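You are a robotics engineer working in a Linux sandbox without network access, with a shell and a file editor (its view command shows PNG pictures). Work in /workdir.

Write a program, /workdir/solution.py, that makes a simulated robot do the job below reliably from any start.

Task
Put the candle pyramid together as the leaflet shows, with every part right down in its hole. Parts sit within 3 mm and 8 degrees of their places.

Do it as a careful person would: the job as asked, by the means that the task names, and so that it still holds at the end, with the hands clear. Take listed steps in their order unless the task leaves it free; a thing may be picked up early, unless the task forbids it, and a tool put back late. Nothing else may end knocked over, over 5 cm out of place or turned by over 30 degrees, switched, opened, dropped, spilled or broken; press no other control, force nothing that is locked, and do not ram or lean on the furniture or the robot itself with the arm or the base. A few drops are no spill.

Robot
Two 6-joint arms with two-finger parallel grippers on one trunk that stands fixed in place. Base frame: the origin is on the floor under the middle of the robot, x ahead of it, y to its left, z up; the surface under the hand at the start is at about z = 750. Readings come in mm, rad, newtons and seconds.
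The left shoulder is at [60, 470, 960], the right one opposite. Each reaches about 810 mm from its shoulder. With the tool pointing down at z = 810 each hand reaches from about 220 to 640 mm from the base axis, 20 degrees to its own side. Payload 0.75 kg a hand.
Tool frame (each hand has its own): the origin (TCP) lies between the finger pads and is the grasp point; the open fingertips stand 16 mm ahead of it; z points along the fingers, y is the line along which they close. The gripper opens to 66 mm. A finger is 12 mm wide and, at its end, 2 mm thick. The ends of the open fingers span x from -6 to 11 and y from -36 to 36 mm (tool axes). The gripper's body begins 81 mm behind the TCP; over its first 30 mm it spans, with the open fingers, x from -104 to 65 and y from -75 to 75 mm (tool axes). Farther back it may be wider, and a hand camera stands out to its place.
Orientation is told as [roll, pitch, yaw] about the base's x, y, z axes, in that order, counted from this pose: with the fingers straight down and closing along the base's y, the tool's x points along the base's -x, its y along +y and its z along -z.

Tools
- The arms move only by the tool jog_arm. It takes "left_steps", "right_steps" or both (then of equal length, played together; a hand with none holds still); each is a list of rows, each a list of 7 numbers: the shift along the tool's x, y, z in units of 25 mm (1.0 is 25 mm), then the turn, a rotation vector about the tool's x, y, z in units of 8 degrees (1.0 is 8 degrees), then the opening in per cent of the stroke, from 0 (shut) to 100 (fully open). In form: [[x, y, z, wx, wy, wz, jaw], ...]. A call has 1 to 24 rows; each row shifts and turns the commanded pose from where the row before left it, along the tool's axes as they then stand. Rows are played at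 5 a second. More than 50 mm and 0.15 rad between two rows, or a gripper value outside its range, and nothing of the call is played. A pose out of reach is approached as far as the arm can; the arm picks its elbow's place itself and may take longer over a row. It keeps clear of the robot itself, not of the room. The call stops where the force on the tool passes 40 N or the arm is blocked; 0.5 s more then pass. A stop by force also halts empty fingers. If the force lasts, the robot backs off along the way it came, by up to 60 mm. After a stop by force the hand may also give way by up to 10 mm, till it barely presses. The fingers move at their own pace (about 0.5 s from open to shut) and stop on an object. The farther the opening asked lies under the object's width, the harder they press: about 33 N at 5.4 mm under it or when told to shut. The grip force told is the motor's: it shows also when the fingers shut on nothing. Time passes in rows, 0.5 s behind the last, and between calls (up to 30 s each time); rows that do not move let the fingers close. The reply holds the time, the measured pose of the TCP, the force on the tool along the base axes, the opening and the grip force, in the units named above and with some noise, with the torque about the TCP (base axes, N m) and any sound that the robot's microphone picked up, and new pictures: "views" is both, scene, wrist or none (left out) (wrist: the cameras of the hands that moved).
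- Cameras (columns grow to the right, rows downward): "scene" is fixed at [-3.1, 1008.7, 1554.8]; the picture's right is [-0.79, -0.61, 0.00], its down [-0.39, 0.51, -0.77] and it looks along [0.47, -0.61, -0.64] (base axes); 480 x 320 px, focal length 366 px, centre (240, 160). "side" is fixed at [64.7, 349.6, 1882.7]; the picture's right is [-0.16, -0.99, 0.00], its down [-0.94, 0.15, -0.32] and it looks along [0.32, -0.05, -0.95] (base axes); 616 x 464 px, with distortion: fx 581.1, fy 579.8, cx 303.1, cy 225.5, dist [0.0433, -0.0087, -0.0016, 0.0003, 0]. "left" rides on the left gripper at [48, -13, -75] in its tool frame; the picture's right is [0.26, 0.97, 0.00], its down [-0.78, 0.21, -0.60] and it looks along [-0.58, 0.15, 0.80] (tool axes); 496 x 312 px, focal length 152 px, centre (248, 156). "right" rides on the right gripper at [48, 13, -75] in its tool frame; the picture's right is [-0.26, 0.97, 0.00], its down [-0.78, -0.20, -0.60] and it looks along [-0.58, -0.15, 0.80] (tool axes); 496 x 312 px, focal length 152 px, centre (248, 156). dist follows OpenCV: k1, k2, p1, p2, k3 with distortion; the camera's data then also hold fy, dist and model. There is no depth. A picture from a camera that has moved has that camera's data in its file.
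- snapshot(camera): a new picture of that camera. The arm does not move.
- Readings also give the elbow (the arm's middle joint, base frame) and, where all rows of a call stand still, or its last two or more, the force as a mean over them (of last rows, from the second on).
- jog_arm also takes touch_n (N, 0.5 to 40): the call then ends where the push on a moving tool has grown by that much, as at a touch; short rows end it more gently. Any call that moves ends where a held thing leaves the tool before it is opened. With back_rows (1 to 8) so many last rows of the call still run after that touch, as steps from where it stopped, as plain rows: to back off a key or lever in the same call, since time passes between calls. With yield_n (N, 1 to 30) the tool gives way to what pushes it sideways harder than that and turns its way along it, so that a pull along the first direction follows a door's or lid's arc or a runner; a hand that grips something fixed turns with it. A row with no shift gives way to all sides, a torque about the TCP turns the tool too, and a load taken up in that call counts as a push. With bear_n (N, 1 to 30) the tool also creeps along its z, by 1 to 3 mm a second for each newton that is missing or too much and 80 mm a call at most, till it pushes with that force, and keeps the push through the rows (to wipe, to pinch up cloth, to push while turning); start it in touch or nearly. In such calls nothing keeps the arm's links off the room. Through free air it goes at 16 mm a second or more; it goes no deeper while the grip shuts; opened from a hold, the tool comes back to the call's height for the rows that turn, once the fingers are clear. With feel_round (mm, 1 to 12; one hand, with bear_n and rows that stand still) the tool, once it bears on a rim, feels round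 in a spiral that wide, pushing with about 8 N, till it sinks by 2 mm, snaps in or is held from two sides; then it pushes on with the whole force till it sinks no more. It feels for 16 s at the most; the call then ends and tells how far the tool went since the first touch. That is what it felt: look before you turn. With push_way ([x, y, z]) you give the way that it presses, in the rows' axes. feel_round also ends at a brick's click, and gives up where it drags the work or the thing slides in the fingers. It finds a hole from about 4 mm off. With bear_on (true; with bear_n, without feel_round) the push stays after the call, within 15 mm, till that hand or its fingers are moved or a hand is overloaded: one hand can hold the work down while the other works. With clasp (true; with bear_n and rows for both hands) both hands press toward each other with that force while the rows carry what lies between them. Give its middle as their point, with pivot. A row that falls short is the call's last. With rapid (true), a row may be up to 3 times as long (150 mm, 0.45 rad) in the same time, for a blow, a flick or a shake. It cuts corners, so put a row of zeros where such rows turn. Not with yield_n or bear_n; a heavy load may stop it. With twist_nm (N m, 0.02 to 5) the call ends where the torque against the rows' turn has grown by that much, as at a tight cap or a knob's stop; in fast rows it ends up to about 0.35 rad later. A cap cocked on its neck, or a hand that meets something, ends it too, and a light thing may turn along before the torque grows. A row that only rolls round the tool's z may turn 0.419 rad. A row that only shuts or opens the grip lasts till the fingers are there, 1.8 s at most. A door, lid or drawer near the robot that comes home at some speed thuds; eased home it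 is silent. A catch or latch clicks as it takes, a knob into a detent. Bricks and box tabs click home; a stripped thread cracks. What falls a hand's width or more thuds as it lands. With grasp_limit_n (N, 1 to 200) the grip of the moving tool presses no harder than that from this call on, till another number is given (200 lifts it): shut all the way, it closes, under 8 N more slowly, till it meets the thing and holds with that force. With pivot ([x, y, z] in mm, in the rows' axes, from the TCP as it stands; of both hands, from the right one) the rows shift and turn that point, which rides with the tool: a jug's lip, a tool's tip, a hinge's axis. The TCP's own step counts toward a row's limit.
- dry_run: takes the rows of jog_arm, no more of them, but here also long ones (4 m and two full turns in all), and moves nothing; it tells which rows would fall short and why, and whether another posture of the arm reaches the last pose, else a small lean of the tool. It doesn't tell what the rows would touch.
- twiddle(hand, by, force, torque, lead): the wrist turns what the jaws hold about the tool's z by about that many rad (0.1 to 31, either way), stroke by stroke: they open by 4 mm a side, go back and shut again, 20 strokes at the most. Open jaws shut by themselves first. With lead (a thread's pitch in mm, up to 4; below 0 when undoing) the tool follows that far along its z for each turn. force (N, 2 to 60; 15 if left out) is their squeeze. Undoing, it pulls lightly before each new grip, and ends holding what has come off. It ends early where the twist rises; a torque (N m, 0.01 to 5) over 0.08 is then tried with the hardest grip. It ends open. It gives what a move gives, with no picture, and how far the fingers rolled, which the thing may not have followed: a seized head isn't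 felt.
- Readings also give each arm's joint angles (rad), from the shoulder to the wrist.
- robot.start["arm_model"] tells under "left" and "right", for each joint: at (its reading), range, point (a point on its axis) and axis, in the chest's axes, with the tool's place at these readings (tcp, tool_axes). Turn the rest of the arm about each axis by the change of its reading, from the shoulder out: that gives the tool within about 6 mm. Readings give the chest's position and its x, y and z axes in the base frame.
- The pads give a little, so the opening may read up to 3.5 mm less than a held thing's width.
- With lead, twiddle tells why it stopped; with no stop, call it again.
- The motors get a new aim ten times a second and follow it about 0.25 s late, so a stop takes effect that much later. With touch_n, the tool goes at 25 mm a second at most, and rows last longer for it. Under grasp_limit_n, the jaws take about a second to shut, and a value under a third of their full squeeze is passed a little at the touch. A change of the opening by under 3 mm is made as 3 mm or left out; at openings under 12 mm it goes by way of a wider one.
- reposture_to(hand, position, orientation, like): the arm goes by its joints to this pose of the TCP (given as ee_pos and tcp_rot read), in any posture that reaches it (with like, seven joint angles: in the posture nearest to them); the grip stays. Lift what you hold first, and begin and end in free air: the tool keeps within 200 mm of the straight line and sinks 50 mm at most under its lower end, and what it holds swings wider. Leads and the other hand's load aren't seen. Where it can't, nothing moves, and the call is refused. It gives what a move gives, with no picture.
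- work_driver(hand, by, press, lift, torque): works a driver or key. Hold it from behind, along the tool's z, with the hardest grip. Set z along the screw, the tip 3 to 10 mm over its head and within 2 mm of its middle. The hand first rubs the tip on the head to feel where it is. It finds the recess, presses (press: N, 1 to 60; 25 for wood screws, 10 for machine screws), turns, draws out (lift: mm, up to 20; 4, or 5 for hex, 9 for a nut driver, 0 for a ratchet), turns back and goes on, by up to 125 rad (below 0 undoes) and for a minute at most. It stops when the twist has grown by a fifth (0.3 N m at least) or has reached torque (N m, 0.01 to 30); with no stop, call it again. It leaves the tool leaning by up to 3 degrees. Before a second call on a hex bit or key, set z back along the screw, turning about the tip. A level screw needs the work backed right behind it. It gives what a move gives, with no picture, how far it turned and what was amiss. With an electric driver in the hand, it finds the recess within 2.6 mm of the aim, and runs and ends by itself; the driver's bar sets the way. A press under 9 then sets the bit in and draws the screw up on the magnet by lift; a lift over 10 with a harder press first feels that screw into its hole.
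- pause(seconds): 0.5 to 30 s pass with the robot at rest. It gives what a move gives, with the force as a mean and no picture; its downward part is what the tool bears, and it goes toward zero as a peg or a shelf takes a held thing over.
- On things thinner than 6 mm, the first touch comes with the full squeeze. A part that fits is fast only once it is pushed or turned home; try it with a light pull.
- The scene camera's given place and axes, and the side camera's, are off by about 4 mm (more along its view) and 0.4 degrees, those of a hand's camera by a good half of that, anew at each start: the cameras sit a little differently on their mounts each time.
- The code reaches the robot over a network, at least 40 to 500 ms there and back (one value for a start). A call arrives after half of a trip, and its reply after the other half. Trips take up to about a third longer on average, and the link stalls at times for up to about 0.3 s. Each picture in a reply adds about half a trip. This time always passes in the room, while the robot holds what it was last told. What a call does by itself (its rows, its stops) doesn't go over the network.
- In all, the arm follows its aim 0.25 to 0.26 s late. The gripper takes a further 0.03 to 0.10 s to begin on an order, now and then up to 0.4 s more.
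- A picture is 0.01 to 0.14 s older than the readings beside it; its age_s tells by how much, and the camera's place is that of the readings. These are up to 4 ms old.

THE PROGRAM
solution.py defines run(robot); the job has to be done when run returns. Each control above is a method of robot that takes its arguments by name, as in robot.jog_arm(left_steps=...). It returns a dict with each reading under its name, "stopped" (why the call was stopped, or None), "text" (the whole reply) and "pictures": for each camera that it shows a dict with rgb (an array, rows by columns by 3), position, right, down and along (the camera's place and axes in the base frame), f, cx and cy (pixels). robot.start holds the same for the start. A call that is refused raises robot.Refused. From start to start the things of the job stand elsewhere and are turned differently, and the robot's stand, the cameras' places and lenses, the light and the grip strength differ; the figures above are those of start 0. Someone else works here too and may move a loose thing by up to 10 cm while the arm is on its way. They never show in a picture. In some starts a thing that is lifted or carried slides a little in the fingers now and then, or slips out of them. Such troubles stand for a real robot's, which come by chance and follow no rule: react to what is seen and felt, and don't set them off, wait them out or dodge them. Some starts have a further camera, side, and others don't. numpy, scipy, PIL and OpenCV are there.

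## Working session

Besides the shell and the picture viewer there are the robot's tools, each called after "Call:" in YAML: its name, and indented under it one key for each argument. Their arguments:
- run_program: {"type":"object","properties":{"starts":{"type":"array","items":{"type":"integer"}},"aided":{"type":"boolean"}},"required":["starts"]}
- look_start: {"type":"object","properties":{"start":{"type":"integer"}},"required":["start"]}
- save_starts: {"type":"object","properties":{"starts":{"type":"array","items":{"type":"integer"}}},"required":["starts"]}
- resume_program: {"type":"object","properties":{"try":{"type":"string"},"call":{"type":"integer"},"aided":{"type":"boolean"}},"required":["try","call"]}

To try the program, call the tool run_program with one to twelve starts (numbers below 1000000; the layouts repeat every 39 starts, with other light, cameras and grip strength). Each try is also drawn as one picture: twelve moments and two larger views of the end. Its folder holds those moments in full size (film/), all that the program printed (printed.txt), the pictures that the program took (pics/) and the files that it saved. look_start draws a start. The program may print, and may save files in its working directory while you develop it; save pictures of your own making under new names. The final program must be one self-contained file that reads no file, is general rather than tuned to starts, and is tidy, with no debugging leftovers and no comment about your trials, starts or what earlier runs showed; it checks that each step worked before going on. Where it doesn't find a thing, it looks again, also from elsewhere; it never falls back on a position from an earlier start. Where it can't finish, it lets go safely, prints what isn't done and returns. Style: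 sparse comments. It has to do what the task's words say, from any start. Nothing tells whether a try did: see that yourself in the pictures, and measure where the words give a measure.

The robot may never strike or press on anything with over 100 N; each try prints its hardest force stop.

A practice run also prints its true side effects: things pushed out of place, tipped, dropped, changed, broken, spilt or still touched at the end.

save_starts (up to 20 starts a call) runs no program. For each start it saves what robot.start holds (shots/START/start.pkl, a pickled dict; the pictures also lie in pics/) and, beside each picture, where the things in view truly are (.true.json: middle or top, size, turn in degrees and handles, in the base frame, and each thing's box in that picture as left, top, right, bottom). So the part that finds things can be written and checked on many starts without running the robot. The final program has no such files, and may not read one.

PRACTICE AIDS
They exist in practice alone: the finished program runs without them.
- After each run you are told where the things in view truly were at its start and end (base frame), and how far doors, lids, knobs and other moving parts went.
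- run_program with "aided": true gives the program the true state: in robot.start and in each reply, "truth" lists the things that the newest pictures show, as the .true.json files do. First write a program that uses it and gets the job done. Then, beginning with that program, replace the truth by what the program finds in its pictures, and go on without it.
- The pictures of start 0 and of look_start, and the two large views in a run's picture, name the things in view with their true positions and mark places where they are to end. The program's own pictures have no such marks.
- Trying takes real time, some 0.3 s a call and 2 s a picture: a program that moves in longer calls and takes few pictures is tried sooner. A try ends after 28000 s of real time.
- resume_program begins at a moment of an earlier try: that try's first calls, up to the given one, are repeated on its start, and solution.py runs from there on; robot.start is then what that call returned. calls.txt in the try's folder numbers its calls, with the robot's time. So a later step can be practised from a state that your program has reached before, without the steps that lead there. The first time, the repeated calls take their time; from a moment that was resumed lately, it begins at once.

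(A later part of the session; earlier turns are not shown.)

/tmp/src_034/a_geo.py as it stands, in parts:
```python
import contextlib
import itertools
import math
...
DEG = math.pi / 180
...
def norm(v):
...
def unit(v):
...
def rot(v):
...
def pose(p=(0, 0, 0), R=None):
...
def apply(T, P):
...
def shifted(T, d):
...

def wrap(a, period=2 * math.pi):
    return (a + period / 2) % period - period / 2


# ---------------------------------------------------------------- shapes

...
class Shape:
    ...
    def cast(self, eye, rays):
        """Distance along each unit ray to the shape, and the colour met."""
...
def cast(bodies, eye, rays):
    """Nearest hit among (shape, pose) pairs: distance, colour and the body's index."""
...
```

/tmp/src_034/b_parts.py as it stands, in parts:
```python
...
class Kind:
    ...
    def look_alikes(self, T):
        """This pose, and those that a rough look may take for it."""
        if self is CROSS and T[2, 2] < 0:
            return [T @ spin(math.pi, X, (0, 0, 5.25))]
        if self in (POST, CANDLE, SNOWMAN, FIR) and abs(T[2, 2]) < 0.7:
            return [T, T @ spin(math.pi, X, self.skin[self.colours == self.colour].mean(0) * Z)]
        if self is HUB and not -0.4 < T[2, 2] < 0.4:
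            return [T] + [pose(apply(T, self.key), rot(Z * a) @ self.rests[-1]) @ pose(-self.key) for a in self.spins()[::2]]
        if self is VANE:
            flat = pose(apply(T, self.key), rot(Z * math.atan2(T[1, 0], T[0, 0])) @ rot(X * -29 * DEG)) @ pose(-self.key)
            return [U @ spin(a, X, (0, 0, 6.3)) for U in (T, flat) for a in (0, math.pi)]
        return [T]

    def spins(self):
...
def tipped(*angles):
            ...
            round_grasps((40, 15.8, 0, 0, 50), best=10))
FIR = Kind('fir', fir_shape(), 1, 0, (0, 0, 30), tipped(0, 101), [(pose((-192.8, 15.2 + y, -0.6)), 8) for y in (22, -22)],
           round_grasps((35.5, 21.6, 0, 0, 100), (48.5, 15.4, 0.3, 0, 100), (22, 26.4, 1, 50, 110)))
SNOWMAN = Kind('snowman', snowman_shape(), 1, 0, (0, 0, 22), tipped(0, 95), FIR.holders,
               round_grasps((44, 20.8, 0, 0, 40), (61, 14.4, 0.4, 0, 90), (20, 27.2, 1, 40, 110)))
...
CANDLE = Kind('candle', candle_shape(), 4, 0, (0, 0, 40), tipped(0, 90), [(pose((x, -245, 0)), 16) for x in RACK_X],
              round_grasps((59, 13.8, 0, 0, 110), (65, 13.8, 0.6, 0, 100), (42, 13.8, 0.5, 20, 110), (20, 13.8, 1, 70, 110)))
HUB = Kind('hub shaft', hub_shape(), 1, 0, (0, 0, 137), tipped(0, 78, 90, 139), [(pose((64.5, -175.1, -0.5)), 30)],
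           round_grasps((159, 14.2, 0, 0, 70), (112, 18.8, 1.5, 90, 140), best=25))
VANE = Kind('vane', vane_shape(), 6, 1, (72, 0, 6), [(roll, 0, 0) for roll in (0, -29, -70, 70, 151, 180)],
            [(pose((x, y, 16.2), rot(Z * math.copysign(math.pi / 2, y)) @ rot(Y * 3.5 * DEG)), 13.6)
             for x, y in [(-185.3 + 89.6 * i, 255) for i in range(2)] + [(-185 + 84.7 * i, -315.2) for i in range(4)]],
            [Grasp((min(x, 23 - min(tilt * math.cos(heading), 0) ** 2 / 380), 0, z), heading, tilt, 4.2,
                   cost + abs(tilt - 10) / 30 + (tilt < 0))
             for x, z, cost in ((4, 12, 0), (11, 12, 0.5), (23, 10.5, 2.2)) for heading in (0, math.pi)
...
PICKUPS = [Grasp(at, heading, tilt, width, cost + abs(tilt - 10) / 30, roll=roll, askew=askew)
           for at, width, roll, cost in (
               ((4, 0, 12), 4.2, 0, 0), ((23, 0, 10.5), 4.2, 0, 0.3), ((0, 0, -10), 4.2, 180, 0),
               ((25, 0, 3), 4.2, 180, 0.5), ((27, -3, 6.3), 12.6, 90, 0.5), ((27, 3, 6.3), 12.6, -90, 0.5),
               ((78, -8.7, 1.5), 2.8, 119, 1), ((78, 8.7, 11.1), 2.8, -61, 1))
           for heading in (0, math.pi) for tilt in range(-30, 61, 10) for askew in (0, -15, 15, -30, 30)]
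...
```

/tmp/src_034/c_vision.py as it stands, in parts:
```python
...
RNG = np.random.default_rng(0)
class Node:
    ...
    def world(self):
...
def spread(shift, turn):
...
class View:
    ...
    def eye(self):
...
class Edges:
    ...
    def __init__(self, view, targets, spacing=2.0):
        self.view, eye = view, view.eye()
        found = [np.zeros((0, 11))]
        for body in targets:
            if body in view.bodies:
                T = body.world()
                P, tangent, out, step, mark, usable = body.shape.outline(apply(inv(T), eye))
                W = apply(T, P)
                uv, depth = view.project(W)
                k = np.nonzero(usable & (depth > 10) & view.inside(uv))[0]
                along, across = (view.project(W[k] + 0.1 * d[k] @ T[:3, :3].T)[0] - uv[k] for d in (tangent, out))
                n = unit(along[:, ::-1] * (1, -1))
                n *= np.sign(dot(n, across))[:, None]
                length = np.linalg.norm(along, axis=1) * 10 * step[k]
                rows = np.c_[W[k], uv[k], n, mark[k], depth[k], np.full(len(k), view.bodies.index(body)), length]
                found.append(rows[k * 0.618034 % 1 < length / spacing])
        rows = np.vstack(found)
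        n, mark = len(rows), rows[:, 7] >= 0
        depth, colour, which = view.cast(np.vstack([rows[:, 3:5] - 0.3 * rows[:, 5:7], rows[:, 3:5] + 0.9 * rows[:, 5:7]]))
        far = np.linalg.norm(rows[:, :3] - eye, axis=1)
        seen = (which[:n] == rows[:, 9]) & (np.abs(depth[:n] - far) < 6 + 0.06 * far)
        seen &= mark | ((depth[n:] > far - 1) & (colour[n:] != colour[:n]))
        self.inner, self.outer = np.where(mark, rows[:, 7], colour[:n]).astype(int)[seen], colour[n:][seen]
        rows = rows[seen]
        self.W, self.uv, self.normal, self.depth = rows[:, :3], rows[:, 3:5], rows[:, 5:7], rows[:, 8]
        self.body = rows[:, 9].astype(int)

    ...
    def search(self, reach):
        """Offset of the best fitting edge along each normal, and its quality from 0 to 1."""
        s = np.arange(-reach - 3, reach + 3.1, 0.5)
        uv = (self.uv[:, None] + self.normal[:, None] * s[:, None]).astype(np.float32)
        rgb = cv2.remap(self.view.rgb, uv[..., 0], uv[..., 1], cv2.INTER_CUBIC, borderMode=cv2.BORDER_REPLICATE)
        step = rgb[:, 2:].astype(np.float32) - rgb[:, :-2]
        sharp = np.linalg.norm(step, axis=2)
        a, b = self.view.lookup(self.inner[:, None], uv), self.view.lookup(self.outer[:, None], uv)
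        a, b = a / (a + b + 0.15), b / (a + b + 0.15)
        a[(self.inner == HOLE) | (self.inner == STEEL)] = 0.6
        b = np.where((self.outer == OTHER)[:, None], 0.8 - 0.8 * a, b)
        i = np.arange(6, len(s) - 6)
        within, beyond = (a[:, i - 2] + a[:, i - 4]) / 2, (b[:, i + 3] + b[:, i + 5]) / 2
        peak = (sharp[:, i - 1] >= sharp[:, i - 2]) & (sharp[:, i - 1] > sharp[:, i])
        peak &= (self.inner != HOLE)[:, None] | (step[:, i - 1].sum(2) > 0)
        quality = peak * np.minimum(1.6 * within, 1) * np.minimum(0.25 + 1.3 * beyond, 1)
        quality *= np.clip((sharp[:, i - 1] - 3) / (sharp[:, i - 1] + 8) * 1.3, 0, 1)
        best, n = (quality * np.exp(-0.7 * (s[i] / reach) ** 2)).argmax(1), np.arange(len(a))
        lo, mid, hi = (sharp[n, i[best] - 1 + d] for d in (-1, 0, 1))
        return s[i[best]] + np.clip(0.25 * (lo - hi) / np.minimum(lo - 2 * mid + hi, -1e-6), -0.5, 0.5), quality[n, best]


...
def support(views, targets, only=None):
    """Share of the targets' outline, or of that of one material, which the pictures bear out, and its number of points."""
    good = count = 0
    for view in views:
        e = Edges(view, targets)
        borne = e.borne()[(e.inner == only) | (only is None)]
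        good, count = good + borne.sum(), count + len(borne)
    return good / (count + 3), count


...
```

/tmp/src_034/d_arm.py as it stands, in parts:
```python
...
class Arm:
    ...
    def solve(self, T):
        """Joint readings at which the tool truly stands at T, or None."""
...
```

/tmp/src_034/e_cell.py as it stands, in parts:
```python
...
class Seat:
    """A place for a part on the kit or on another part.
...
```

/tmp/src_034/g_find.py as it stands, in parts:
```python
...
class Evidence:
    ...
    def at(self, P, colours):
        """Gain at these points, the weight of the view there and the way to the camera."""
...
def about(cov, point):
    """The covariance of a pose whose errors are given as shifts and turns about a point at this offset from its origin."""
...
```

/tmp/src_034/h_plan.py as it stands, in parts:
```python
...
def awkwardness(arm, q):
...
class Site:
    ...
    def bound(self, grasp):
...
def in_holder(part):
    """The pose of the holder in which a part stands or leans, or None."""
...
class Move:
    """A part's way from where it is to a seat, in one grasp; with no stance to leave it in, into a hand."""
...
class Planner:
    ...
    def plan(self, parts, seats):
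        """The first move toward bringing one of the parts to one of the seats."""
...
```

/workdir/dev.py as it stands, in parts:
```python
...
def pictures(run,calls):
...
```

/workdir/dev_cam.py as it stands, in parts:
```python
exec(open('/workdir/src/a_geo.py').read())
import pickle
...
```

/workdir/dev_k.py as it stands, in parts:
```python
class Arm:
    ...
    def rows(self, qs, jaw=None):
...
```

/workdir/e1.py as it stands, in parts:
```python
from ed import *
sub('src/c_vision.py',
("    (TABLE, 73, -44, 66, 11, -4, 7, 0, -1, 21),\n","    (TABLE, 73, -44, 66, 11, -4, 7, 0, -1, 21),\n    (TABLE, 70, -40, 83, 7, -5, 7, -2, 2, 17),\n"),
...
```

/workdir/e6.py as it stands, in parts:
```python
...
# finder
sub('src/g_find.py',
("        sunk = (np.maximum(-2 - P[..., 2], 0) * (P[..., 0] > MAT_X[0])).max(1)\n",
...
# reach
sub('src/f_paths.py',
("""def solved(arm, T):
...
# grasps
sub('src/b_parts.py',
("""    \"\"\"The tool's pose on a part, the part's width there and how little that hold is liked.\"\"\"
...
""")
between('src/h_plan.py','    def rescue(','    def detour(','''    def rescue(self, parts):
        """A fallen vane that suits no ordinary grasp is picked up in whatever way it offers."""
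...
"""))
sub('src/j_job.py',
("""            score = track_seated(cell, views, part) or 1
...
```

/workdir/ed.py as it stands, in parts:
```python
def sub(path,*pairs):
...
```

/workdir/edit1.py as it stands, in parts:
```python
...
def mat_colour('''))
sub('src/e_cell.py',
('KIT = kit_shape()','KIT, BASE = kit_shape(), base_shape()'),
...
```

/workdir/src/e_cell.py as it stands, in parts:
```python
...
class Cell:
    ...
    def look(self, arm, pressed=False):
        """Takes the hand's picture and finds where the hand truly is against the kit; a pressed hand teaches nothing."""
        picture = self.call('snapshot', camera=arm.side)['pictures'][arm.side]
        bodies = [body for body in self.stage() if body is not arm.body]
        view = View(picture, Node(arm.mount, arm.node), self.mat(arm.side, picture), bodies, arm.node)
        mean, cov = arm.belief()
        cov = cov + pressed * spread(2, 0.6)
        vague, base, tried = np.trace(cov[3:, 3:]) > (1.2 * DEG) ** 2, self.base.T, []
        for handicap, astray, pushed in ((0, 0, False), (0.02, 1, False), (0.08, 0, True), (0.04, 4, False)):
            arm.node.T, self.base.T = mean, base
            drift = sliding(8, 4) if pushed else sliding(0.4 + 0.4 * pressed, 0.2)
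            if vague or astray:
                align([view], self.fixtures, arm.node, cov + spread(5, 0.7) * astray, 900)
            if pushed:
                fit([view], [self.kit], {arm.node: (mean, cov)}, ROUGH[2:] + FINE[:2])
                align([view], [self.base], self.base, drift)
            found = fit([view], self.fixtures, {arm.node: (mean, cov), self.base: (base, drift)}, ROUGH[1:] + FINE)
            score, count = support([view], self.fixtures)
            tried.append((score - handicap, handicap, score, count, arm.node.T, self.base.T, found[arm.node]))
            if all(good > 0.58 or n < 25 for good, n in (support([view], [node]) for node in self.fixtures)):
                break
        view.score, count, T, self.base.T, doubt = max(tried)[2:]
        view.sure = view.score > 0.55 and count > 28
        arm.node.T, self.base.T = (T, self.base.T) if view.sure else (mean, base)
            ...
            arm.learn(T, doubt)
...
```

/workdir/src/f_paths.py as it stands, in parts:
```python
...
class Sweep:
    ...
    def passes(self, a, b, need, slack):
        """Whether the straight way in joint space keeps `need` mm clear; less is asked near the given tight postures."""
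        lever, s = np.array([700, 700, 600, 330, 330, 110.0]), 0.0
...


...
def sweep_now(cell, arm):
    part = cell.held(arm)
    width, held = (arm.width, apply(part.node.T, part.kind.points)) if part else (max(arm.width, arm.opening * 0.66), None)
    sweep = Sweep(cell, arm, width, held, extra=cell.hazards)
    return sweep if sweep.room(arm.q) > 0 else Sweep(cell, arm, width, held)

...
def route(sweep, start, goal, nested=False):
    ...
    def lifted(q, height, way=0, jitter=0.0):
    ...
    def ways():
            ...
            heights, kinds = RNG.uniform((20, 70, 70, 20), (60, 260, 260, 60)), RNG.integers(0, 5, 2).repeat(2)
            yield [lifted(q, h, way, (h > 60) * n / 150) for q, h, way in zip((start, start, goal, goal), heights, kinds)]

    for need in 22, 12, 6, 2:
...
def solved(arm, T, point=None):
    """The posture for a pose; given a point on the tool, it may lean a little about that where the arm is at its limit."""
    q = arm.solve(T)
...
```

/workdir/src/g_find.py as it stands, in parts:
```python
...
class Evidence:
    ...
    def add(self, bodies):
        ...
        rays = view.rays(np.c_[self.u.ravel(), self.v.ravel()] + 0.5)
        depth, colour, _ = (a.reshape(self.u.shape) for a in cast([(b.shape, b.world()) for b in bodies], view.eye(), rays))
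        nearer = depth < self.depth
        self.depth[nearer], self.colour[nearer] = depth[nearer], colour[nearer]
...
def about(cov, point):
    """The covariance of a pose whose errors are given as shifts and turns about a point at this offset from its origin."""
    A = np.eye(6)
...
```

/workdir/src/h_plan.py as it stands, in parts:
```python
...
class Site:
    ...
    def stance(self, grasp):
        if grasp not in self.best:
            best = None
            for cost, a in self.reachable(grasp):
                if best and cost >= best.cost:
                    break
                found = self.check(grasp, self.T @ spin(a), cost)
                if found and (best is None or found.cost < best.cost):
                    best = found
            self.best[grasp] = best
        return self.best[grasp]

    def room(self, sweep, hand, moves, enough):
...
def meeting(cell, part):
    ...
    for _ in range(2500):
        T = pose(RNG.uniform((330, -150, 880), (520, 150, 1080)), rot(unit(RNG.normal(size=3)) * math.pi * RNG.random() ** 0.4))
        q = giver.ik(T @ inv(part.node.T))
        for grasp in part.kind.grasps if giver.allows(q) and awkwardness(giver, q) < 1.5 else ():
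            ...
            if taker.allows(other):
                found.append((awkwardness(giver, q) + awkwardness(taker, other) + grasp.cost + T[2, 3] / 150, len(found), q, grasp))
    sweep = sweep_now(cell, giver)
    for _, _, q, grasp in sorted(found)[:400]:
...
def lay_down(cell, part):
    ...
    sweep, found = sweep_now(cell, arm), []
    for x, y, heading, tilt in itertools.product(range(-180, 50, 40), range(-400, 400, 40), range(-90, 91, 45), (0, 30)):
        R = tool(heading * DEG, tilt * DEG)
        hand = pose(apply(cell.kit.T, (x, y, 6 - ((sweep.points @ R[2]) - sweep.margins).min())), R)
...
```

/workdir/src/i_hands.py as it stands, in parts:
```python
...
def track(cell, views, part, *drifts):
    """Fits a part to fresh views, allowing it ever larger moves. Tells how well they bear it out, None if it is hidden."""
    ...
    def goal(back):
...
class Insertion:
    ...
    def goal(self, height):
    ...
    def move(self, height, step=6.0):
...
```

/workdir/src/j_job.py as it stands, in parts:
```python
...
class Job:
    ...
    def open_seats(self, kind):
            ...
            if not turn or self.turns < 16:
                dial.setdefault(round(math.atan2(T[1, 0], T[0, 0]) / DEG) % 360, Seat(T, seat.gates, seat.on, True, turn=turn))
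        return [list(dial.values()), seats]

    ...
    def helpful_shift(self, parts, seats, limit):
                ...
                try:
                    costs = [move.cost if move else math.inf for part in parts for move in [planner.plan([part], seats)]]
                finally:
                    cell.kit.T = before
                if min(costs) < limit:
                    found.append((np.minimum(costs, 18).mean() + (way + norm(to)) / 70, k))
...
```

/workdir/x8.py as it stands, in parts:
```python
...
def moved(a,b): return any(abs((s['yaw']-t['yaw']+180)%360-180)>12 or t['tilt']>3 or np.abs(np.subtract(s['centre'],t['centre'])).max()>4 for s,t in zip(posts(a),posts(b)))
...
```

```bash
cd /workdir && awk '/^class Insertion/{skip=1} /^def seated/{skip=0} /^def handle/{skip=1} !skip' src/i_hands.py
```

```text
# ---------------------------------------------------------------- taking and leaving parts

def matched(kind, T, like):
    """Among a part's equal poses, the one that is nearest to `like`."""
    if not kind.folds:
        return pose(T[:3, 3], swing(like[:3, 2], T[:3, 2]) @ like[:3, :3])
    return min((T @ spin(a) for a in kind.spins()), key=lambda U: norm(gap(U, like)[3:]))


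def at_rest(part, seat):
    """The pose that a part has in a seat, counted from what the seat is on; a vane droops a little."""
    droop = spin(4 * DEG, Y, (12, 0, 0)) if part.kind is VANE and seat.final else np.eye(4)
    return matched(part.kind, seat.T @ droop, inv(seat.on.world()) @ part.world())


def track(cell, views, part, *drifts):
    """Fits a part to fresh views, allowing it ever larger moves. Tells how well they bear it out, None if it is hidden."""
    riders = {rider.node: (at_rest(rider, rider.seat), spread(0.4, 2)) for rider in cell.riders(part) if rider.seat}
    targets, best = [part.node, *riders], None
    start = [node.T for node in targets]
    if support(views, targets)[1] < 12:
        return None
    for k, drift in enumerate(drifts):
        for node, T in zip(targets, start):
            node.T = T
        if k:
            align(views, targets, part.node, part.cov + drift)
        cov = fit(views, targets, {part.node: (start[0], part.cov + drift), **riders}, ROUGH[2:] + FINE)[part.node]
        score, count = support(views, targets)
        if best is None or score > best[0] + 0.05 + 3 / (count + 1):
            best = score, [node.T for node in targets], cov
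        if score > 0.8:
            break
    score, poses, part.cov = best if best[0] > 0.4 else (best[0], start, part.cov)
    for node, T in zip(targets, poses):
        node.T = T
    return score


def hovering(part):
    """How far a loose part seems to be above its holder or the mat."""
    holder = in_holder(part)
    if holder is not None:
        return part.node.T[2, 3] - holder[2, 3]
    return lowest(part) if abs(lowest(part)) < 3 else 0.0


def track_loose(cell, view, part):
    """A picture tells least along the line of sight; there, what the part rests on tells more."""
    key = part.node.T[:3, :3] @ part.kind.key
    score = (track_seated(cell, [view], part) if part.seat else
             track(cell, [view], part, about(spread(0.3, 1), key), about(spread((6, 6, 1.5), 10), key)))
    if score is not None and score < 0.45:
        raise Lost(part)
    if part.node.parent is cell.kit:
        ray = unit(apply(part.world(), part.kind.key) - view.eye()) @ cell.kit.T[:3, :3]
        part.node.T = shifted(part.node.T, ray * 0.8 * hovering(part) / max(-ray[2], 0.5))


def wick(view, T):
    """How much a thin bright line stands out where a candle at this pose has its wick."""
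    aside = unit(cross(T[:3, 2], T[:3, 3] - view.eye()))
    along, across = np.mgrid[72:74.1:0.5, -4:4.1:0.5]
    uv = view.project(T[:3, 3] + along[..., None] * T[:3, 2] + across[..., None] * aside)[0]
    if not view.inside(uv).all():
        return 0.0
    shade = np.log(cv2.remap(view.rgb, uv.astype(np.float32), None, cv2.INTER_LINEAR).min(2) + 20.0).mean(0)
    return max((shade[5:-5] - np.maximum(shade[:-10], shade[10:])).max(), 0)


def turned_round(view, part):
    """Posts and candles are much alike at both ends. Adds up what the views tell, and turns the pose if need be."""
    if part.kind not in (POST, CANDLE) or part.arm or in_holder(part) is not None:
        return False
    middle, start, found = 69.5 if part.kind is POST else 34.6, part.node.T, []
    for T in (start, start @ spin(math.pi, X, Z * middle)):
        part.node.T = T
        fit([view], [part.node], {part.node: (T, about(spread(0.7, 1), T[:3, 2] * middle))}, ROUGH[2:] + FINE)
        e = Edges(view, [part.node], 1.0)
        ends = np.abs(apply(inv(part.world()), e.W)[:, 2] - middle) > 0.8 * middle
        found.append((e.borne()[ends] - 0.5).sum() + (10 * wick(view, part.world()) if part.kind is CANDLE else 0))
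    part.right_way_round += found[0] - found[1]
    if part.right_way_round < 0:
        part.right_way_round = 2.5 - part.right_way_round
        return True
    part.node.T = start
    return False


def find_tip(view, part):
    """A candle that slides along its axis changes only its end in the picture; this looks along the axis for that."""
    e, along = Edges(view, [part.node], 1.0), np.arange(-10, 6.1, 0.25)
    end = apply(inv(part.node.world()), e.W)[:, 2] < 4.3
    if end.sum() < 6 or (e.outer[end] == BRASS).mean() > 0.3:
        return
    uv = view.project(e.W[end] + along[:, None, None] * part.node.world()[:3, 2])[0]
    shade = np.log(cv2.GaussianBlur(view.rgb.astype(np.float32), (0, 0), 0.7) + 20)
    a, b = (cv2.remap(shade, (uv + side * e.normal[end]).astype(np.float32), None, cv2.INTER_LINEAR) for side in (-1, 1))
    step = np.median(np.linalg.norm(a - b, axis=2), axis=1)
    here = step[np.abs(along) < 0.8].max()
    peaks = along[1:-1][(step[1:-1] > step[:-2]) & (step[1:-1] >= step[2:]) & (step[1:-1] > max(0.4, 2.2 * here))]
    if here < 0.28 and len(peaks):
        part.node.T = part.node.T @ pose(Z * min(peaks, key=abs))


def track_held(cell, view, part):
    """A held part keeps to the pads' plane; it may swing about their middle, or slide down between them."""
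    if part.kind is CANDLE and clearance(cell, part, part.node.world()) > 5:
        find_tip(view, part)
    pad, down = PAD - part.node.T[:3, 3], np.r_[part.arm.hand()[2, :3] * (1, 0, 1), 0, 0, 0]
    slip = np.outer(down, down)
    score = track(cell, [view], part, about(spread((0.12, 0.08, 0.12), 0.4) + 0.05 * slip, pad),
                  about(spread((0.5, 0.2, 0.5), (3, 8, 3)) + 12 * slip, pad))
    if score is not None and score < 0.4:
        score = track(cell, [view], part, about(spread(1, 1), pad), about(spread((4, 0.3, 4), (6, 30, 6)) + 40 * slip, pad))
    if score is not None and score < 0.35:
        raise Lost(part)


def rest_on_rim(view, part, excess):
    """Corrects how a held part hangs, given that it rests on a rim and is lower by `excess` than it seems."""
    R, pad, pushed = part.node.parent.T[:3, :3], PAD - part.node.T[:3, 3], max(-excess, 0)
    ray, up, swung = unit(part.node.world()[:3, 3] - view.eye()) @ R, R[2], cross(pad, Y)
    ways = np.array([np.r_[ray, 0, 0, 0], np.r_[up * (1, 0, 1), 0, 0, 0] * 0.4 * pushed,
                     np.r_[swung, Y] * 3 * DEG * pushed * min(abs(swung @ up) / 23, 1) ** 2])
    rates = ways[:, :3] @ up
    part.node.T = nudge(part.node.T, -min(excess, 1.6) * rates @ ways / (rates @ rates + 0.25))


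def orient(cell, views, part):
    """Finds how the disc or the hub is turned, from its holes and from what it carries; small turns are likelier."""
    node, start, found = part.node, part.node.T, []
    targets = [node] + [rider.node for rider in cell.riders(part) if rider.seat]

    def evidence(T):
        node.T = T
        score, count = support(views, targets)
        return (score - 0.33) * count

    half = 180 if len(targets) > 1 else 90 if part.kind is DISC else 30
    turns = np.radians(np.arange(-half, half, 3))
    scan = np.array([evidence(start @ spin(turn)) for turn in turns])
    peaks = np.nonzero((scan >= np.roll(scan, 1)) & (scan > np.roll(scan, -1)))[0]
    for turn in (0.0, *turns[peaks[np.argsort(-scan[peaks])][:half // 30 + 1]]):
        node.T = start @ spin(turn)
        cov = fit(views, targets, {node: (node.T, spread(0.3, (0.5, 0.5, 3)))}, ROUGH[2:] + FINE[:3])[node]
        found.append((evidence(node.T) - min(abs(turn), 1) * (10 if len(targets) > 1 else 1), len(found), node.T, cov))
    node.T, part.cov = max(found)[2:]
    return support(views, targets)[0]


def track_seated(cell, views, part):
    """The disc and the hub turn freely, and the frame may lean."""
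    score = track(cell, views, part, spread((0.2, 0.2, 0.05), (0.3, 0.3, 3)), spread((0.4, 0.4, 0.1), (0.8, 0.8, 15)),
                  spread((4, 4, 0.2), (2.5, 2.5, 6)))
    if score is not None and part.kind in (DISC, HUB):
        holes, count = support(views, [part.node], HOLE)
        if score < 0.55 or holes < 0.6 and count > 10:
            return orient(cell, views, part)
    return score


def track_carrier(cell, views, seat):
    for part in cell.parts:
        if part.node is seat.on:
            score = track_seated(cell, views, part)
            if score is not None and score < 0.4:
                raise Lost(part)


def seize(cell, part, stance):
    """Shuts the fingers on a part. False if it turns out to lie otherwise than the plan assumed."""
    arm, grasp = stance.arm, stance.grasp

    def goal(back):
        return shifted(matched(part.kind, part.world(), stance.T) @ grasp.T, stance.way * back)

    def review(view):
        for other in cell.parts:
            near = norm(apply(other.world(), other.kind.key) - goal(0)[:3, 3]) < 110
            if other is part or near and not other.seat and not part.tries:
                track_loose(cell, view, other)

    if not part.arm:
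        park(cell, cell.other(arm))
    arm.opening = stance.opening / 0.66
    reach(cell, arm, lambda: goal(BACK_OFF), review)
    for back, tolerance in ((13, 1.5), (0, 0.7), (0, 0.7), (0, None)):
        view = cell.look(arm)
        track_loose(cell, view, part)
        if turned_round(view, part):
            withdraw(cell, arm)
            return False
        moved, left = gap(goal(0), stance.T @ grasp.T), gap(goal(0), arm.hand())
        if back and (norm(moved[:3]) > 4 or norm(moved[3:]) > 7 * DEG or arm.solve(shifted(goal(0), Z * stance.rise)) is None):
            return False
        if tolerance is None or norm(left[:3]) < 1.0:
            break
        slide(cell, arm, goal(back), 6.0, tolerance)
    cell.grip(arm, 0)
    if not (-4.5 < arm.width - grasp.width < 2.5 or grasp.askew and arm.width < 16) or arm.width < 1.2:
        cell.grip(arm, stance.opening)
        back_off(cell, arm, stance.way)
        raise Trouble('the grip on the %s is wrong' % part.kind.name)
    return True


def note_held(part, stance):
    T = inv(stance.arm.hand()) @ part.world()
    pinched = apply(matched(part.kind, T, inv(stance.grasp.T)) @ stance.grasp.T, PAD)
    T = shifted(T, -Y * pinched[1])
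    part.hang(stance.arm, T, about(spread((0.8, 0.3, 0.6), 2), PAD - T[:3, 3]))


def find_roll(cell, view, part, grasp):
    """A vane that is caught askew rolls flat between the pads, or part of the way."""
    start, found = part.node.T, []
    for share in (1, 0.75, 0.5, 0.25, 0):
        part.node.T = start @ spin(share * grasp.askew, X, apply(grasp.T, PAD))
        part.cov = about(spread(1.5, 4), PAD - part.node.T[:3, 3])
        found.append((track(cell, [view], part, spread(0.1, 0.1), spread(1, 4)) or 0, share, part.node.T, part.cov))
    part.node.T, part.cov = max(found)[2:]


def take(cell, part, stance):
    """Grasps a part and lifts it clear."""
    if not seize(cell, part, stance):
        return False
    note_held(part, stance)
    slide(cell, stance.arm, shifted(stance.arm.hand(), Z * stance.rise), 5.0, point=part.node.T[:3, 3])
    view = cell.look(stance.arm)
    if stance.grasp.askew:
        find_roll(cell, view, part, stance.grasp)
    track_held(cell, view, part)
    return True


def hand_over(cell, part):
    """Passes a held part on to the other hand."""
    giver, before = part.arm, (part.node.T, part.cov)
    q, stance = meeting(cell, part)
    travel(cell, giver, q)
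    cell.look(giver)
    part.cov = about(spread(7, 3), PAD - part.node.T[:3, 3])
    try:
        for _ in range(3):
            stance.T = part.world()
            if seize(cell, part, stance):
                note_held(part, stance)
                break
        else:
            raise Trouble('the hands do not meet')
    finally:
        if part.arm is giver:
            part.hang(giver, *before)
    cell.grip(giver, giver.width + 10)
    back_off(cell, giver, -giver.hand()[:3, 2])
    park(cell, giver)
    track_held(cell, cell.look(part.arm), part)


def lean(part):
    """How far the top of the cross frame or of the hub stands off its place."""
    top = Z * part.kind.key[2]
    return norm((apply(part.world(), top) - apply(part.seat.world(), top))[:2])


def straighten(cell, part, turn=0.0):
    """Takes hold of the cross frame or the hub where it sits, sets the frame upright by it and, if asked, turns it."""
    upright, found = matched(part.kind, part.seat.world(), part.world()), []
    for arm, turn in itertools.product(cell.arms, {turn, turn / 2}):
        site = Site(cell, arm, part, part.world(), 0)
        change = upright @ spin(turn) @ inv(part.world())
        for grasp in FINIAL if part.kind is HUB else part.kind.grasps:
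            site.reached[grasp] = sorted((max(cost, awkwardness(arm, end)), a) for cost, a in site.reachable(grasp)
                                         for end in [arm.solve(change @ site.T @ spin(a) @ grasp.T)] if end is not None)
            stance = site.stance(grasp)
            if stance:
                found.append((stance.cost + grasp.cost - 3 * abs(turn), len(found), stance, turn))
    if not found:
        raise Trouble('there is no hold on the %s' % part.kind.name)
    stance, turn = min(found)[2:]
    arm = stance.arm
    if not seize(cell, part, stance):
        return
    T = matched(part.kind, part.seat.world(), part.world()) @ spin(turn)
    pads, held = arm.hand() @ pose(PAD), apply(inv(part.world()) @ arm.hand(), PAD)
    goal = pose(np.r_[apply(T, held)[:2], pads[2, 3]], rot(Z * turn) @ pads[:3, :3]) @ pose(-PAD)
    try:
        slide(cell, arm, goal, 5.0)
        part.rest(T, spread((1, 1, 0.2), (1, 1, 3)), part.seat.on, part.seat)
        cell.look(arm, pressed=True)
        slide(cell, arm, nudge(goal, 0.7 * gap(arm.hand(), arm.node.T) * (1, 1, 0, 0, 0, 0)), 3.0, 0.7)
    finally:
        cell.grip(arm, stance.opening)
    back_off(cell, arm, rot(Z * turn) @ stance.way)
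    track_loose(cell, cell.look(arm), part)


def grasp_now(part, planned):
    """The planned grasp, corrected to how the part hangs in the hand."""
    grasp = Grasp((0, 0, 0), 0, 0, planned.width, 0)
    grasp.T = inv(matched(part.kind, part.node.T, inv(planned.T)))
    return grasp


class Search:
    """Where a hole may be, counted from where the pictures put it; a tip finds it from about `slack` mm off."""

    GRID = np.moveaxis(np.mgrid[-20:21, -20:21], 0, -1) / 2.75

    def __init__(self, slack, sight):
        self.slack, self.veer = slack, np.zeros(2)
        square = dot(self.GRID, self.GRID) - 0.5 * (self.GRID @ sight[:2]) ** 2
        self.chance = sum(share * np.exp(-square / 2 / s ** 2) / s ** 2 for share, s in ((4, 1.0), (1, 3.0)))

    def best(self):
        return self.slack * self.GRID.reshape(-1, 2)[cv2.GaussianBlur(self.chance, (0, 0), 2.5).argmax()]

    def missed(self, landing):
        self.veer = np.clip(self.veer + 0.4 * (landing - self.best()), -1.2, 1.2)
        d = self.GRID - landing / self.slack
        self.chance *= 1 - 0.85 * np.exp(-dot(d, d) / 2)


def seated(cell, views, part, seat, strict=False):
    """Measures a part that should be in a seat, and notes whether it is."""
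    track_carrier(cell, views, seat)
    target = seat.on.world() @ at_rest(part, seat)
    play = 10.0 if part.kind in (CROSS, HUB) and seat.final and not strict else 0.0
    part.rest(target, spread((0.3 + play / 3, 0.3 + play / 3, 2.5), 2), seat.on)
    score = track(cell, views, part, spread(0.1, 0.1), spread((4, 4, 7), 8))
    if score is not None and score < 0.45:
        raise Lost(part)
    d, tilt = gap(part.world(), target), angle(part.world()[:3, 2], target[:3, 2])
    good = score is not None and norm(d[:2]) < (2.2 if strict else 3.5 + play) and d[2] < 2.6 - 0.6 * strict and tilt < 8 * DEG
    if good and seat.final:
        part.rest(shifted(part.world(), -Z * d[2]), spread((1, 1, 0.15), 1), seat.on, seat)
        track(cell, views, part, spread(0.1, 0.1))
    return good


MAT_MIDDLE, MAT_GYRATION = np.array([np.mean(MAT_X), np.mean(MAT_Y), 0]), 270.0
HANDLES = [(np.array((x, y, z)), 30.2, (0, 180)) for x in (-165, -125, -85) for y, z in ((170, 13), (-245, 12))] + [
    (np.array((-170.4, -135, 13)), 40.2, (0, 90, 180, 270))]
```

```bash
cd /workdir && sed -n 136,141p src/c_vision.py; sed -n 178,183p src/c_vision.py; sed -n 148,154p src/e_cell.py; cat > /tmp/e2.py <<'EOF'
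import sys; sys.path.insert(0,'/workdir')
from ed import *
sub('src/a_geo.py',
('''import contextlib
''','''"""Builds the candle pyramid in the leaflet's order.

Models of the kit and its parts are fitted to the edges in the pictures. That finds the parts, tells where a hand
truly is, aims each part at its hole and shows whether it has gone in.
"""
import contextlib
'''),
('''

def wrap(a, period=2 * math.pi):
    return (a + period / 2) % period - period / 2
''',''))
sub('src/b_parts.py',
('''        if self is HUB and not -0.4 < T[2, 2] < 0.4:
            return [T] + [pose(apply(T, self.key), rot(Z * a) @ self.rests[-1]) @ pose(-self.key) for a in self.spins()[::2]]
        if self is VANE:
            flat = pose(apply(T, self.key), rot(Z * math.atan2(T[1, 0], T[0, 0])) @ rot(X * -29 * DEG)) @ pose(-self.key)
''','''        at, back = apply(T, self.key), pose(-self.key)
        if self is HUB and not -0.4 < T[2, 2] < 0.4:
            return [T] + [pose(at, rot(Z * a) @ self.rests[-1]) @ back for a in self.spins()[::2]]
        if self is VANE:
            flat = pose(at, rot(Z * math.atan2(T[1, 0], T[0, 0])) @ rot(X * -29 * DEG)) @ back
'''),
('''tipped(0, 101), [(pose((-192.8, 15.2 + y, -0.6)), 8) for y in (22, -22)],
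''','''tipped(0, 101),
           [(pose((-192.8, 15.2 + y, -0.6)), 8) for y in (22, -22)],
'''),
('''(42, 13.8, 0.5, 20, 110), (20, 13.8, 1, 70, 110)))''','''(42, 13.8, 0.5, 20, 110),
                           (20, 13.8, 1, 70, 110)))'''))
sub('src/c_vision.py',
('''        depth, colour, which = view.cast(np.vstack([rows[:, 3:5] - 0.3 * rows[:, 5:7], rows[:, 3:5] + 0.9 * rows[:, 5:7]]))
''','''        depth, colour, which = view.cast(np.vstack([rows[:, 3:5] + side * rows[:, 5:7] for side in (-0.3, 0.9)]))
'''),
('''        return s[i[best]] + np.clip(0.25 * (lo - hi) / np.minimum(lo - 2 * mid + hi, -1e-6), -0.5, 0.5), quality[n, best]
''','''        fraction = np.clip(0.25 * (lo - hi) / np.minimum(lo - 2 * mid + hi, -1e-6), -0.5, 0.5)
        return s[i[best]] + fraction, quality[n, best]
'''),
('''"""Share of the targets' outline, or of that of one material, which the pictures bear out, and its number of points."""''',
 '''"""Share of the targets' outline, or of one material's, which the pictures bear out, and its number of points."""'''))
sub('src/e_cell.py',
('''"""Takes the hand's picture and finds where the hand truly is against the kit; a pressed hand teaches nothing."""''',
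 '''"""Takes the hand's picture and finds the hand's true place against the kit; a pressed one teaches nothing."""'''))
sub('src/f_paths.py',
('''"""Whether the straight way in joint space keeps `need` mm clear; less is asked near the given tight postures."""''',
 '''"""Whether the straight way in joint space keeps `need` mm clear; less is asked near the tight postures."""'''),
('''    width, held = (arm.width, apply(part.node.T, part.kind.points)) if part else (max(arm.width, arm.opening * 0.66), None)
''','''    width = arm.width if part else max(arm.width, arm.opening * 0.66)
    held = apply(part.node.T, part.kind.points) if part else None
'''),
('''            yield [lifted(q, h, way, (h > 60) * n / 150) for q, h, way in zip((start, start, goal, goal), heights, kinds)]
''','''            ends = start, start, goal, goal
            yield [lifted(q, h, way, (h > 60) * n / 150) for q, h, way in zip(ends, heights, kinds)]
'''),
('''"""The posture for a pose; given a point on the tool, it may lean a little about that where the arm is at its limit."""''',
 '''"""The posture for a pose; at the arm's limit the tool may lean a little about a given point."""'''))
sub('src/g_find.py',
('''        depth, colour, _ = (a.reshape(self.u.shape) for a in cast([(b.shape, b.world()) for b in bodies], view.eye(), rays))
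''','''        hits = cast([(b.shape, b.world()) for b in bodies], view.eye(), rays)
        depth, colour, _ = (a.reshape(self.u.shape) for a in hits)
'''),
('''"""The covariance of a pose whose errors are given as shifts and turns about a point at this offset from its origin."""''',
 '''"""The covariance of a pose whose errors are shifts and turns about a point at this offset from its origin."""'''))
sub('src/h_plan.py',
('''        T = pose(RNG.uniform((330, -150, 880), (520, 150, 1080)), rot(unit(RNG.normal(size=3)) * math.pi * RNG.random() ** 0.4))
''','''        at = RNG.uniform((330, -150, 880), (520, 150, 1080))
        T = pose(at, rot(unit(RNG.normal(size=3)) * math.pi * RNG.random() ** 0.4))
'''),
('''                found.append((awkwardness(giver, q) + awkwardness(taker, other) + grasp.cost + T[2, 3] / 150, len(found), q, grasp))
''','''                cost = awkwardness(giver, q) + awkwardness(taker, other) + grasp.cost + at[2] / 150
                found.append((cost, len(found), q, grasp))
'''),
('''    for x, y, heading, tilt in itertools.product(range(-180, 50, 40), range(-400, 400, 40), range(-90, 91, 45), (0, 30)):
''','''    places = itertools.product(range(-180, 50, 40), range(-400, 400, 40))
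    for (x, y), heading, tilt in itertools.product(places, range(-90, 91, 45), (0, 30)):
'''),
('''        best = None
        for part, arm in itertools.product(parts, self.cell.arms):
            site, extra = self.site(arm, part, None), 3 if part.node.T[2, 2] < 0.85 else 10
            for grasp in PICKUPS if part.kind is VANE and in_holder(part) is None else ():
                if site.bound(grasp) + grasp.cost + extra < (best.cost if best else math.inf):
                    stance = site.stance(grasp)
                    if stance and (best is None or stance.cost + grasp.cost + extra < best.cost):
                        best = Move(part, Seat(part.node.T, [], self.cell.kit), stance.cost + grasp.cost + extra, stance, None)
        return best
''','''        best, limit = None, math.inf
        for part, arm in itertools.product(parts, self.cell.arms):
            site, extra = self.site(arm, part, None), 3 if part.node.T[2, 2] < 0.85 else 10
            for grasp in PICKUPS if part.kind is VANE and in_holder(part) is None else ():
                stance = site.bound(grasp) + grasp.cost + extra < limit and site.stance(grasp)
                if stance and stance.cost + grasp.cost + extra < limit:
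                    limit = stance.cost + grasp.cost + extra
                    best = Move(part, Seat(part.node.T, [], self.cell.kit), limit, stance, None)
        return best
'''))
sub('src/i_hands.py',
('''"""Fits a part to fresh views, allowing it ever larger moves. Tells how well they bear it out, None if it is hidden."""''',
 '''"""Fits a part to fresh views, allowing it ever larger moves. Tells how well they bear it out, None if hidden."""'''),
('''    a, b = (cv2.remap(shade, (uv + side * e.normal[end]).astype(np.float32), None, cv2.INTER_LINEAR) for side in (-1, 1))
''','''    a, b = (cv2.remap(shade, np.float32(uv + side * e.normal[end]), None, cv2.INTER_LINEAR) for side in (-1, 1))
'''),
('''        score = track(cell, [view], part, about(spread(1, 1), pad), about(spread((4, 0.3, 4), (6, 30, 6)) + 40 * slip, pad))
''','''        score = track(cell, [view], part, about(spread(1, 1), pad),
                      about(spread((4, 0.3, 4), (6, 30, 6)) + 40 * slip, pad))
'''),
('''        if back and (norm(moved[:3]) > 4 or norm(moved[3:]) > 7 * DEG or arm.solve(shifted(goal(0), Z * stance.rise)) is None):
''','''        changed = norm(moved[:3]) > 4 or norm(moved[3:]) > 7 * DEG
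        if back and (changed or arm.solve(shifted(goal(0), Z * stance.rise)) is None):
'''),
('''    good = score is not None and norm(d[:2]) < (2.2 if strict else 3.5 + play) and d[2] < 2.6 - 0.6 * strict and tilt < 8 * DEG
''','''    aside, above = (2.2, 2.0) if strict else (3.5 + play, 2.6)
    good = score is not None and norm(d[:2]) < aside and d[2] < above and tilt < 8 * DEG
'''))
sub('src/j_job.py',
('''                dial.setdefault(round(math.atan2(T[1, 0], T[0, 0]) / DEG) % 360, Seat(T, seat.gates, seat.on, True, turn=turn))
''','''                heading = round(math.atan2(T[1, 0], T[0, 0]) / DEG) % 360
                dial.setdefault(heading, Seat(T, seat.gates, seat.on, True, turn=turn))
'''),
('''                    costs = [move.cost if move else math.inf for part in parts for move in [planner.plan([part], seats)]]
                finally:
                    cell.kit.T = before
''','''                    moves = [planner.plan([part], seats) for part in parts]
                finally:
                    cell.kit.T = before
                costs = [move.cost if move else math.inf for move in moves]
'''))
EOF
python /tmp/e2.py; grep -n "wrap(" dev_*.py src/*.py | grep -v "_wrap" | head
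```

```text
                found.append(rows[k * 0.618034 % 1 < length / spacing])
        rows = np.vstack(found)
        n, mark = len(rows), rows[:, 7] >= 0
        depth, colour, which = view.cast(np.vstack([rows[:, 3:5] - 0.3 * rows[:, 5:7], rows[:, 3:5] + 0.9 * rows[:, 5:7]]))
        far = np.linalg.norm(rows[:, :3] - eye, axis=1)
        seen = (which[:n] == rows[:, 9]) & (np.abs(depth[:n] - far) < 6 + 0.06 * far)
        quality = peak * np.minimum(1.6 * within, 1) * np.minimum(0.25 + 1.3 * beyond, 1)
        quality *= np.clip((sharp[:, i - 1] - 3) / (sharp[:, i - 1] + 8) * 1.3, 0, 1)
        best, n = (quality * np.exp(-0.7 * (s[i] / reach) ** 2)).argmax(1), np.arange(len(a))
        lo, mid, hi = (sharp[n, i[best] - 1 + d] for d in (-1, 0, 1))
        return s[i[best]] + np.clip(0.25 * (lo - hi) / np.minimum(lo - 2 * mid + hi, -1e-6), -0.5, 0.5), quality[n, best]

            miss = goal - arm.q
            if norm(J[:3] @ miss) < tolerance and norm(J[3:] @ miss) < max(tolerance / 2, 0.4):
                return
            best = min((np.array(c, bool) for c in itertools.product((0, 1), repeat=6) if 0 < sum(c) <= 5),
                       key=lambda c: self._remainder(J, miss, c)[1] ** 2 + 0.07 * c.sum() + ((J * c * 0.06 * DEG) ** 2).sum())
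            step = self._remainder(J, miss, best)[0]
            down, up = arm.lags(arm.q)
```

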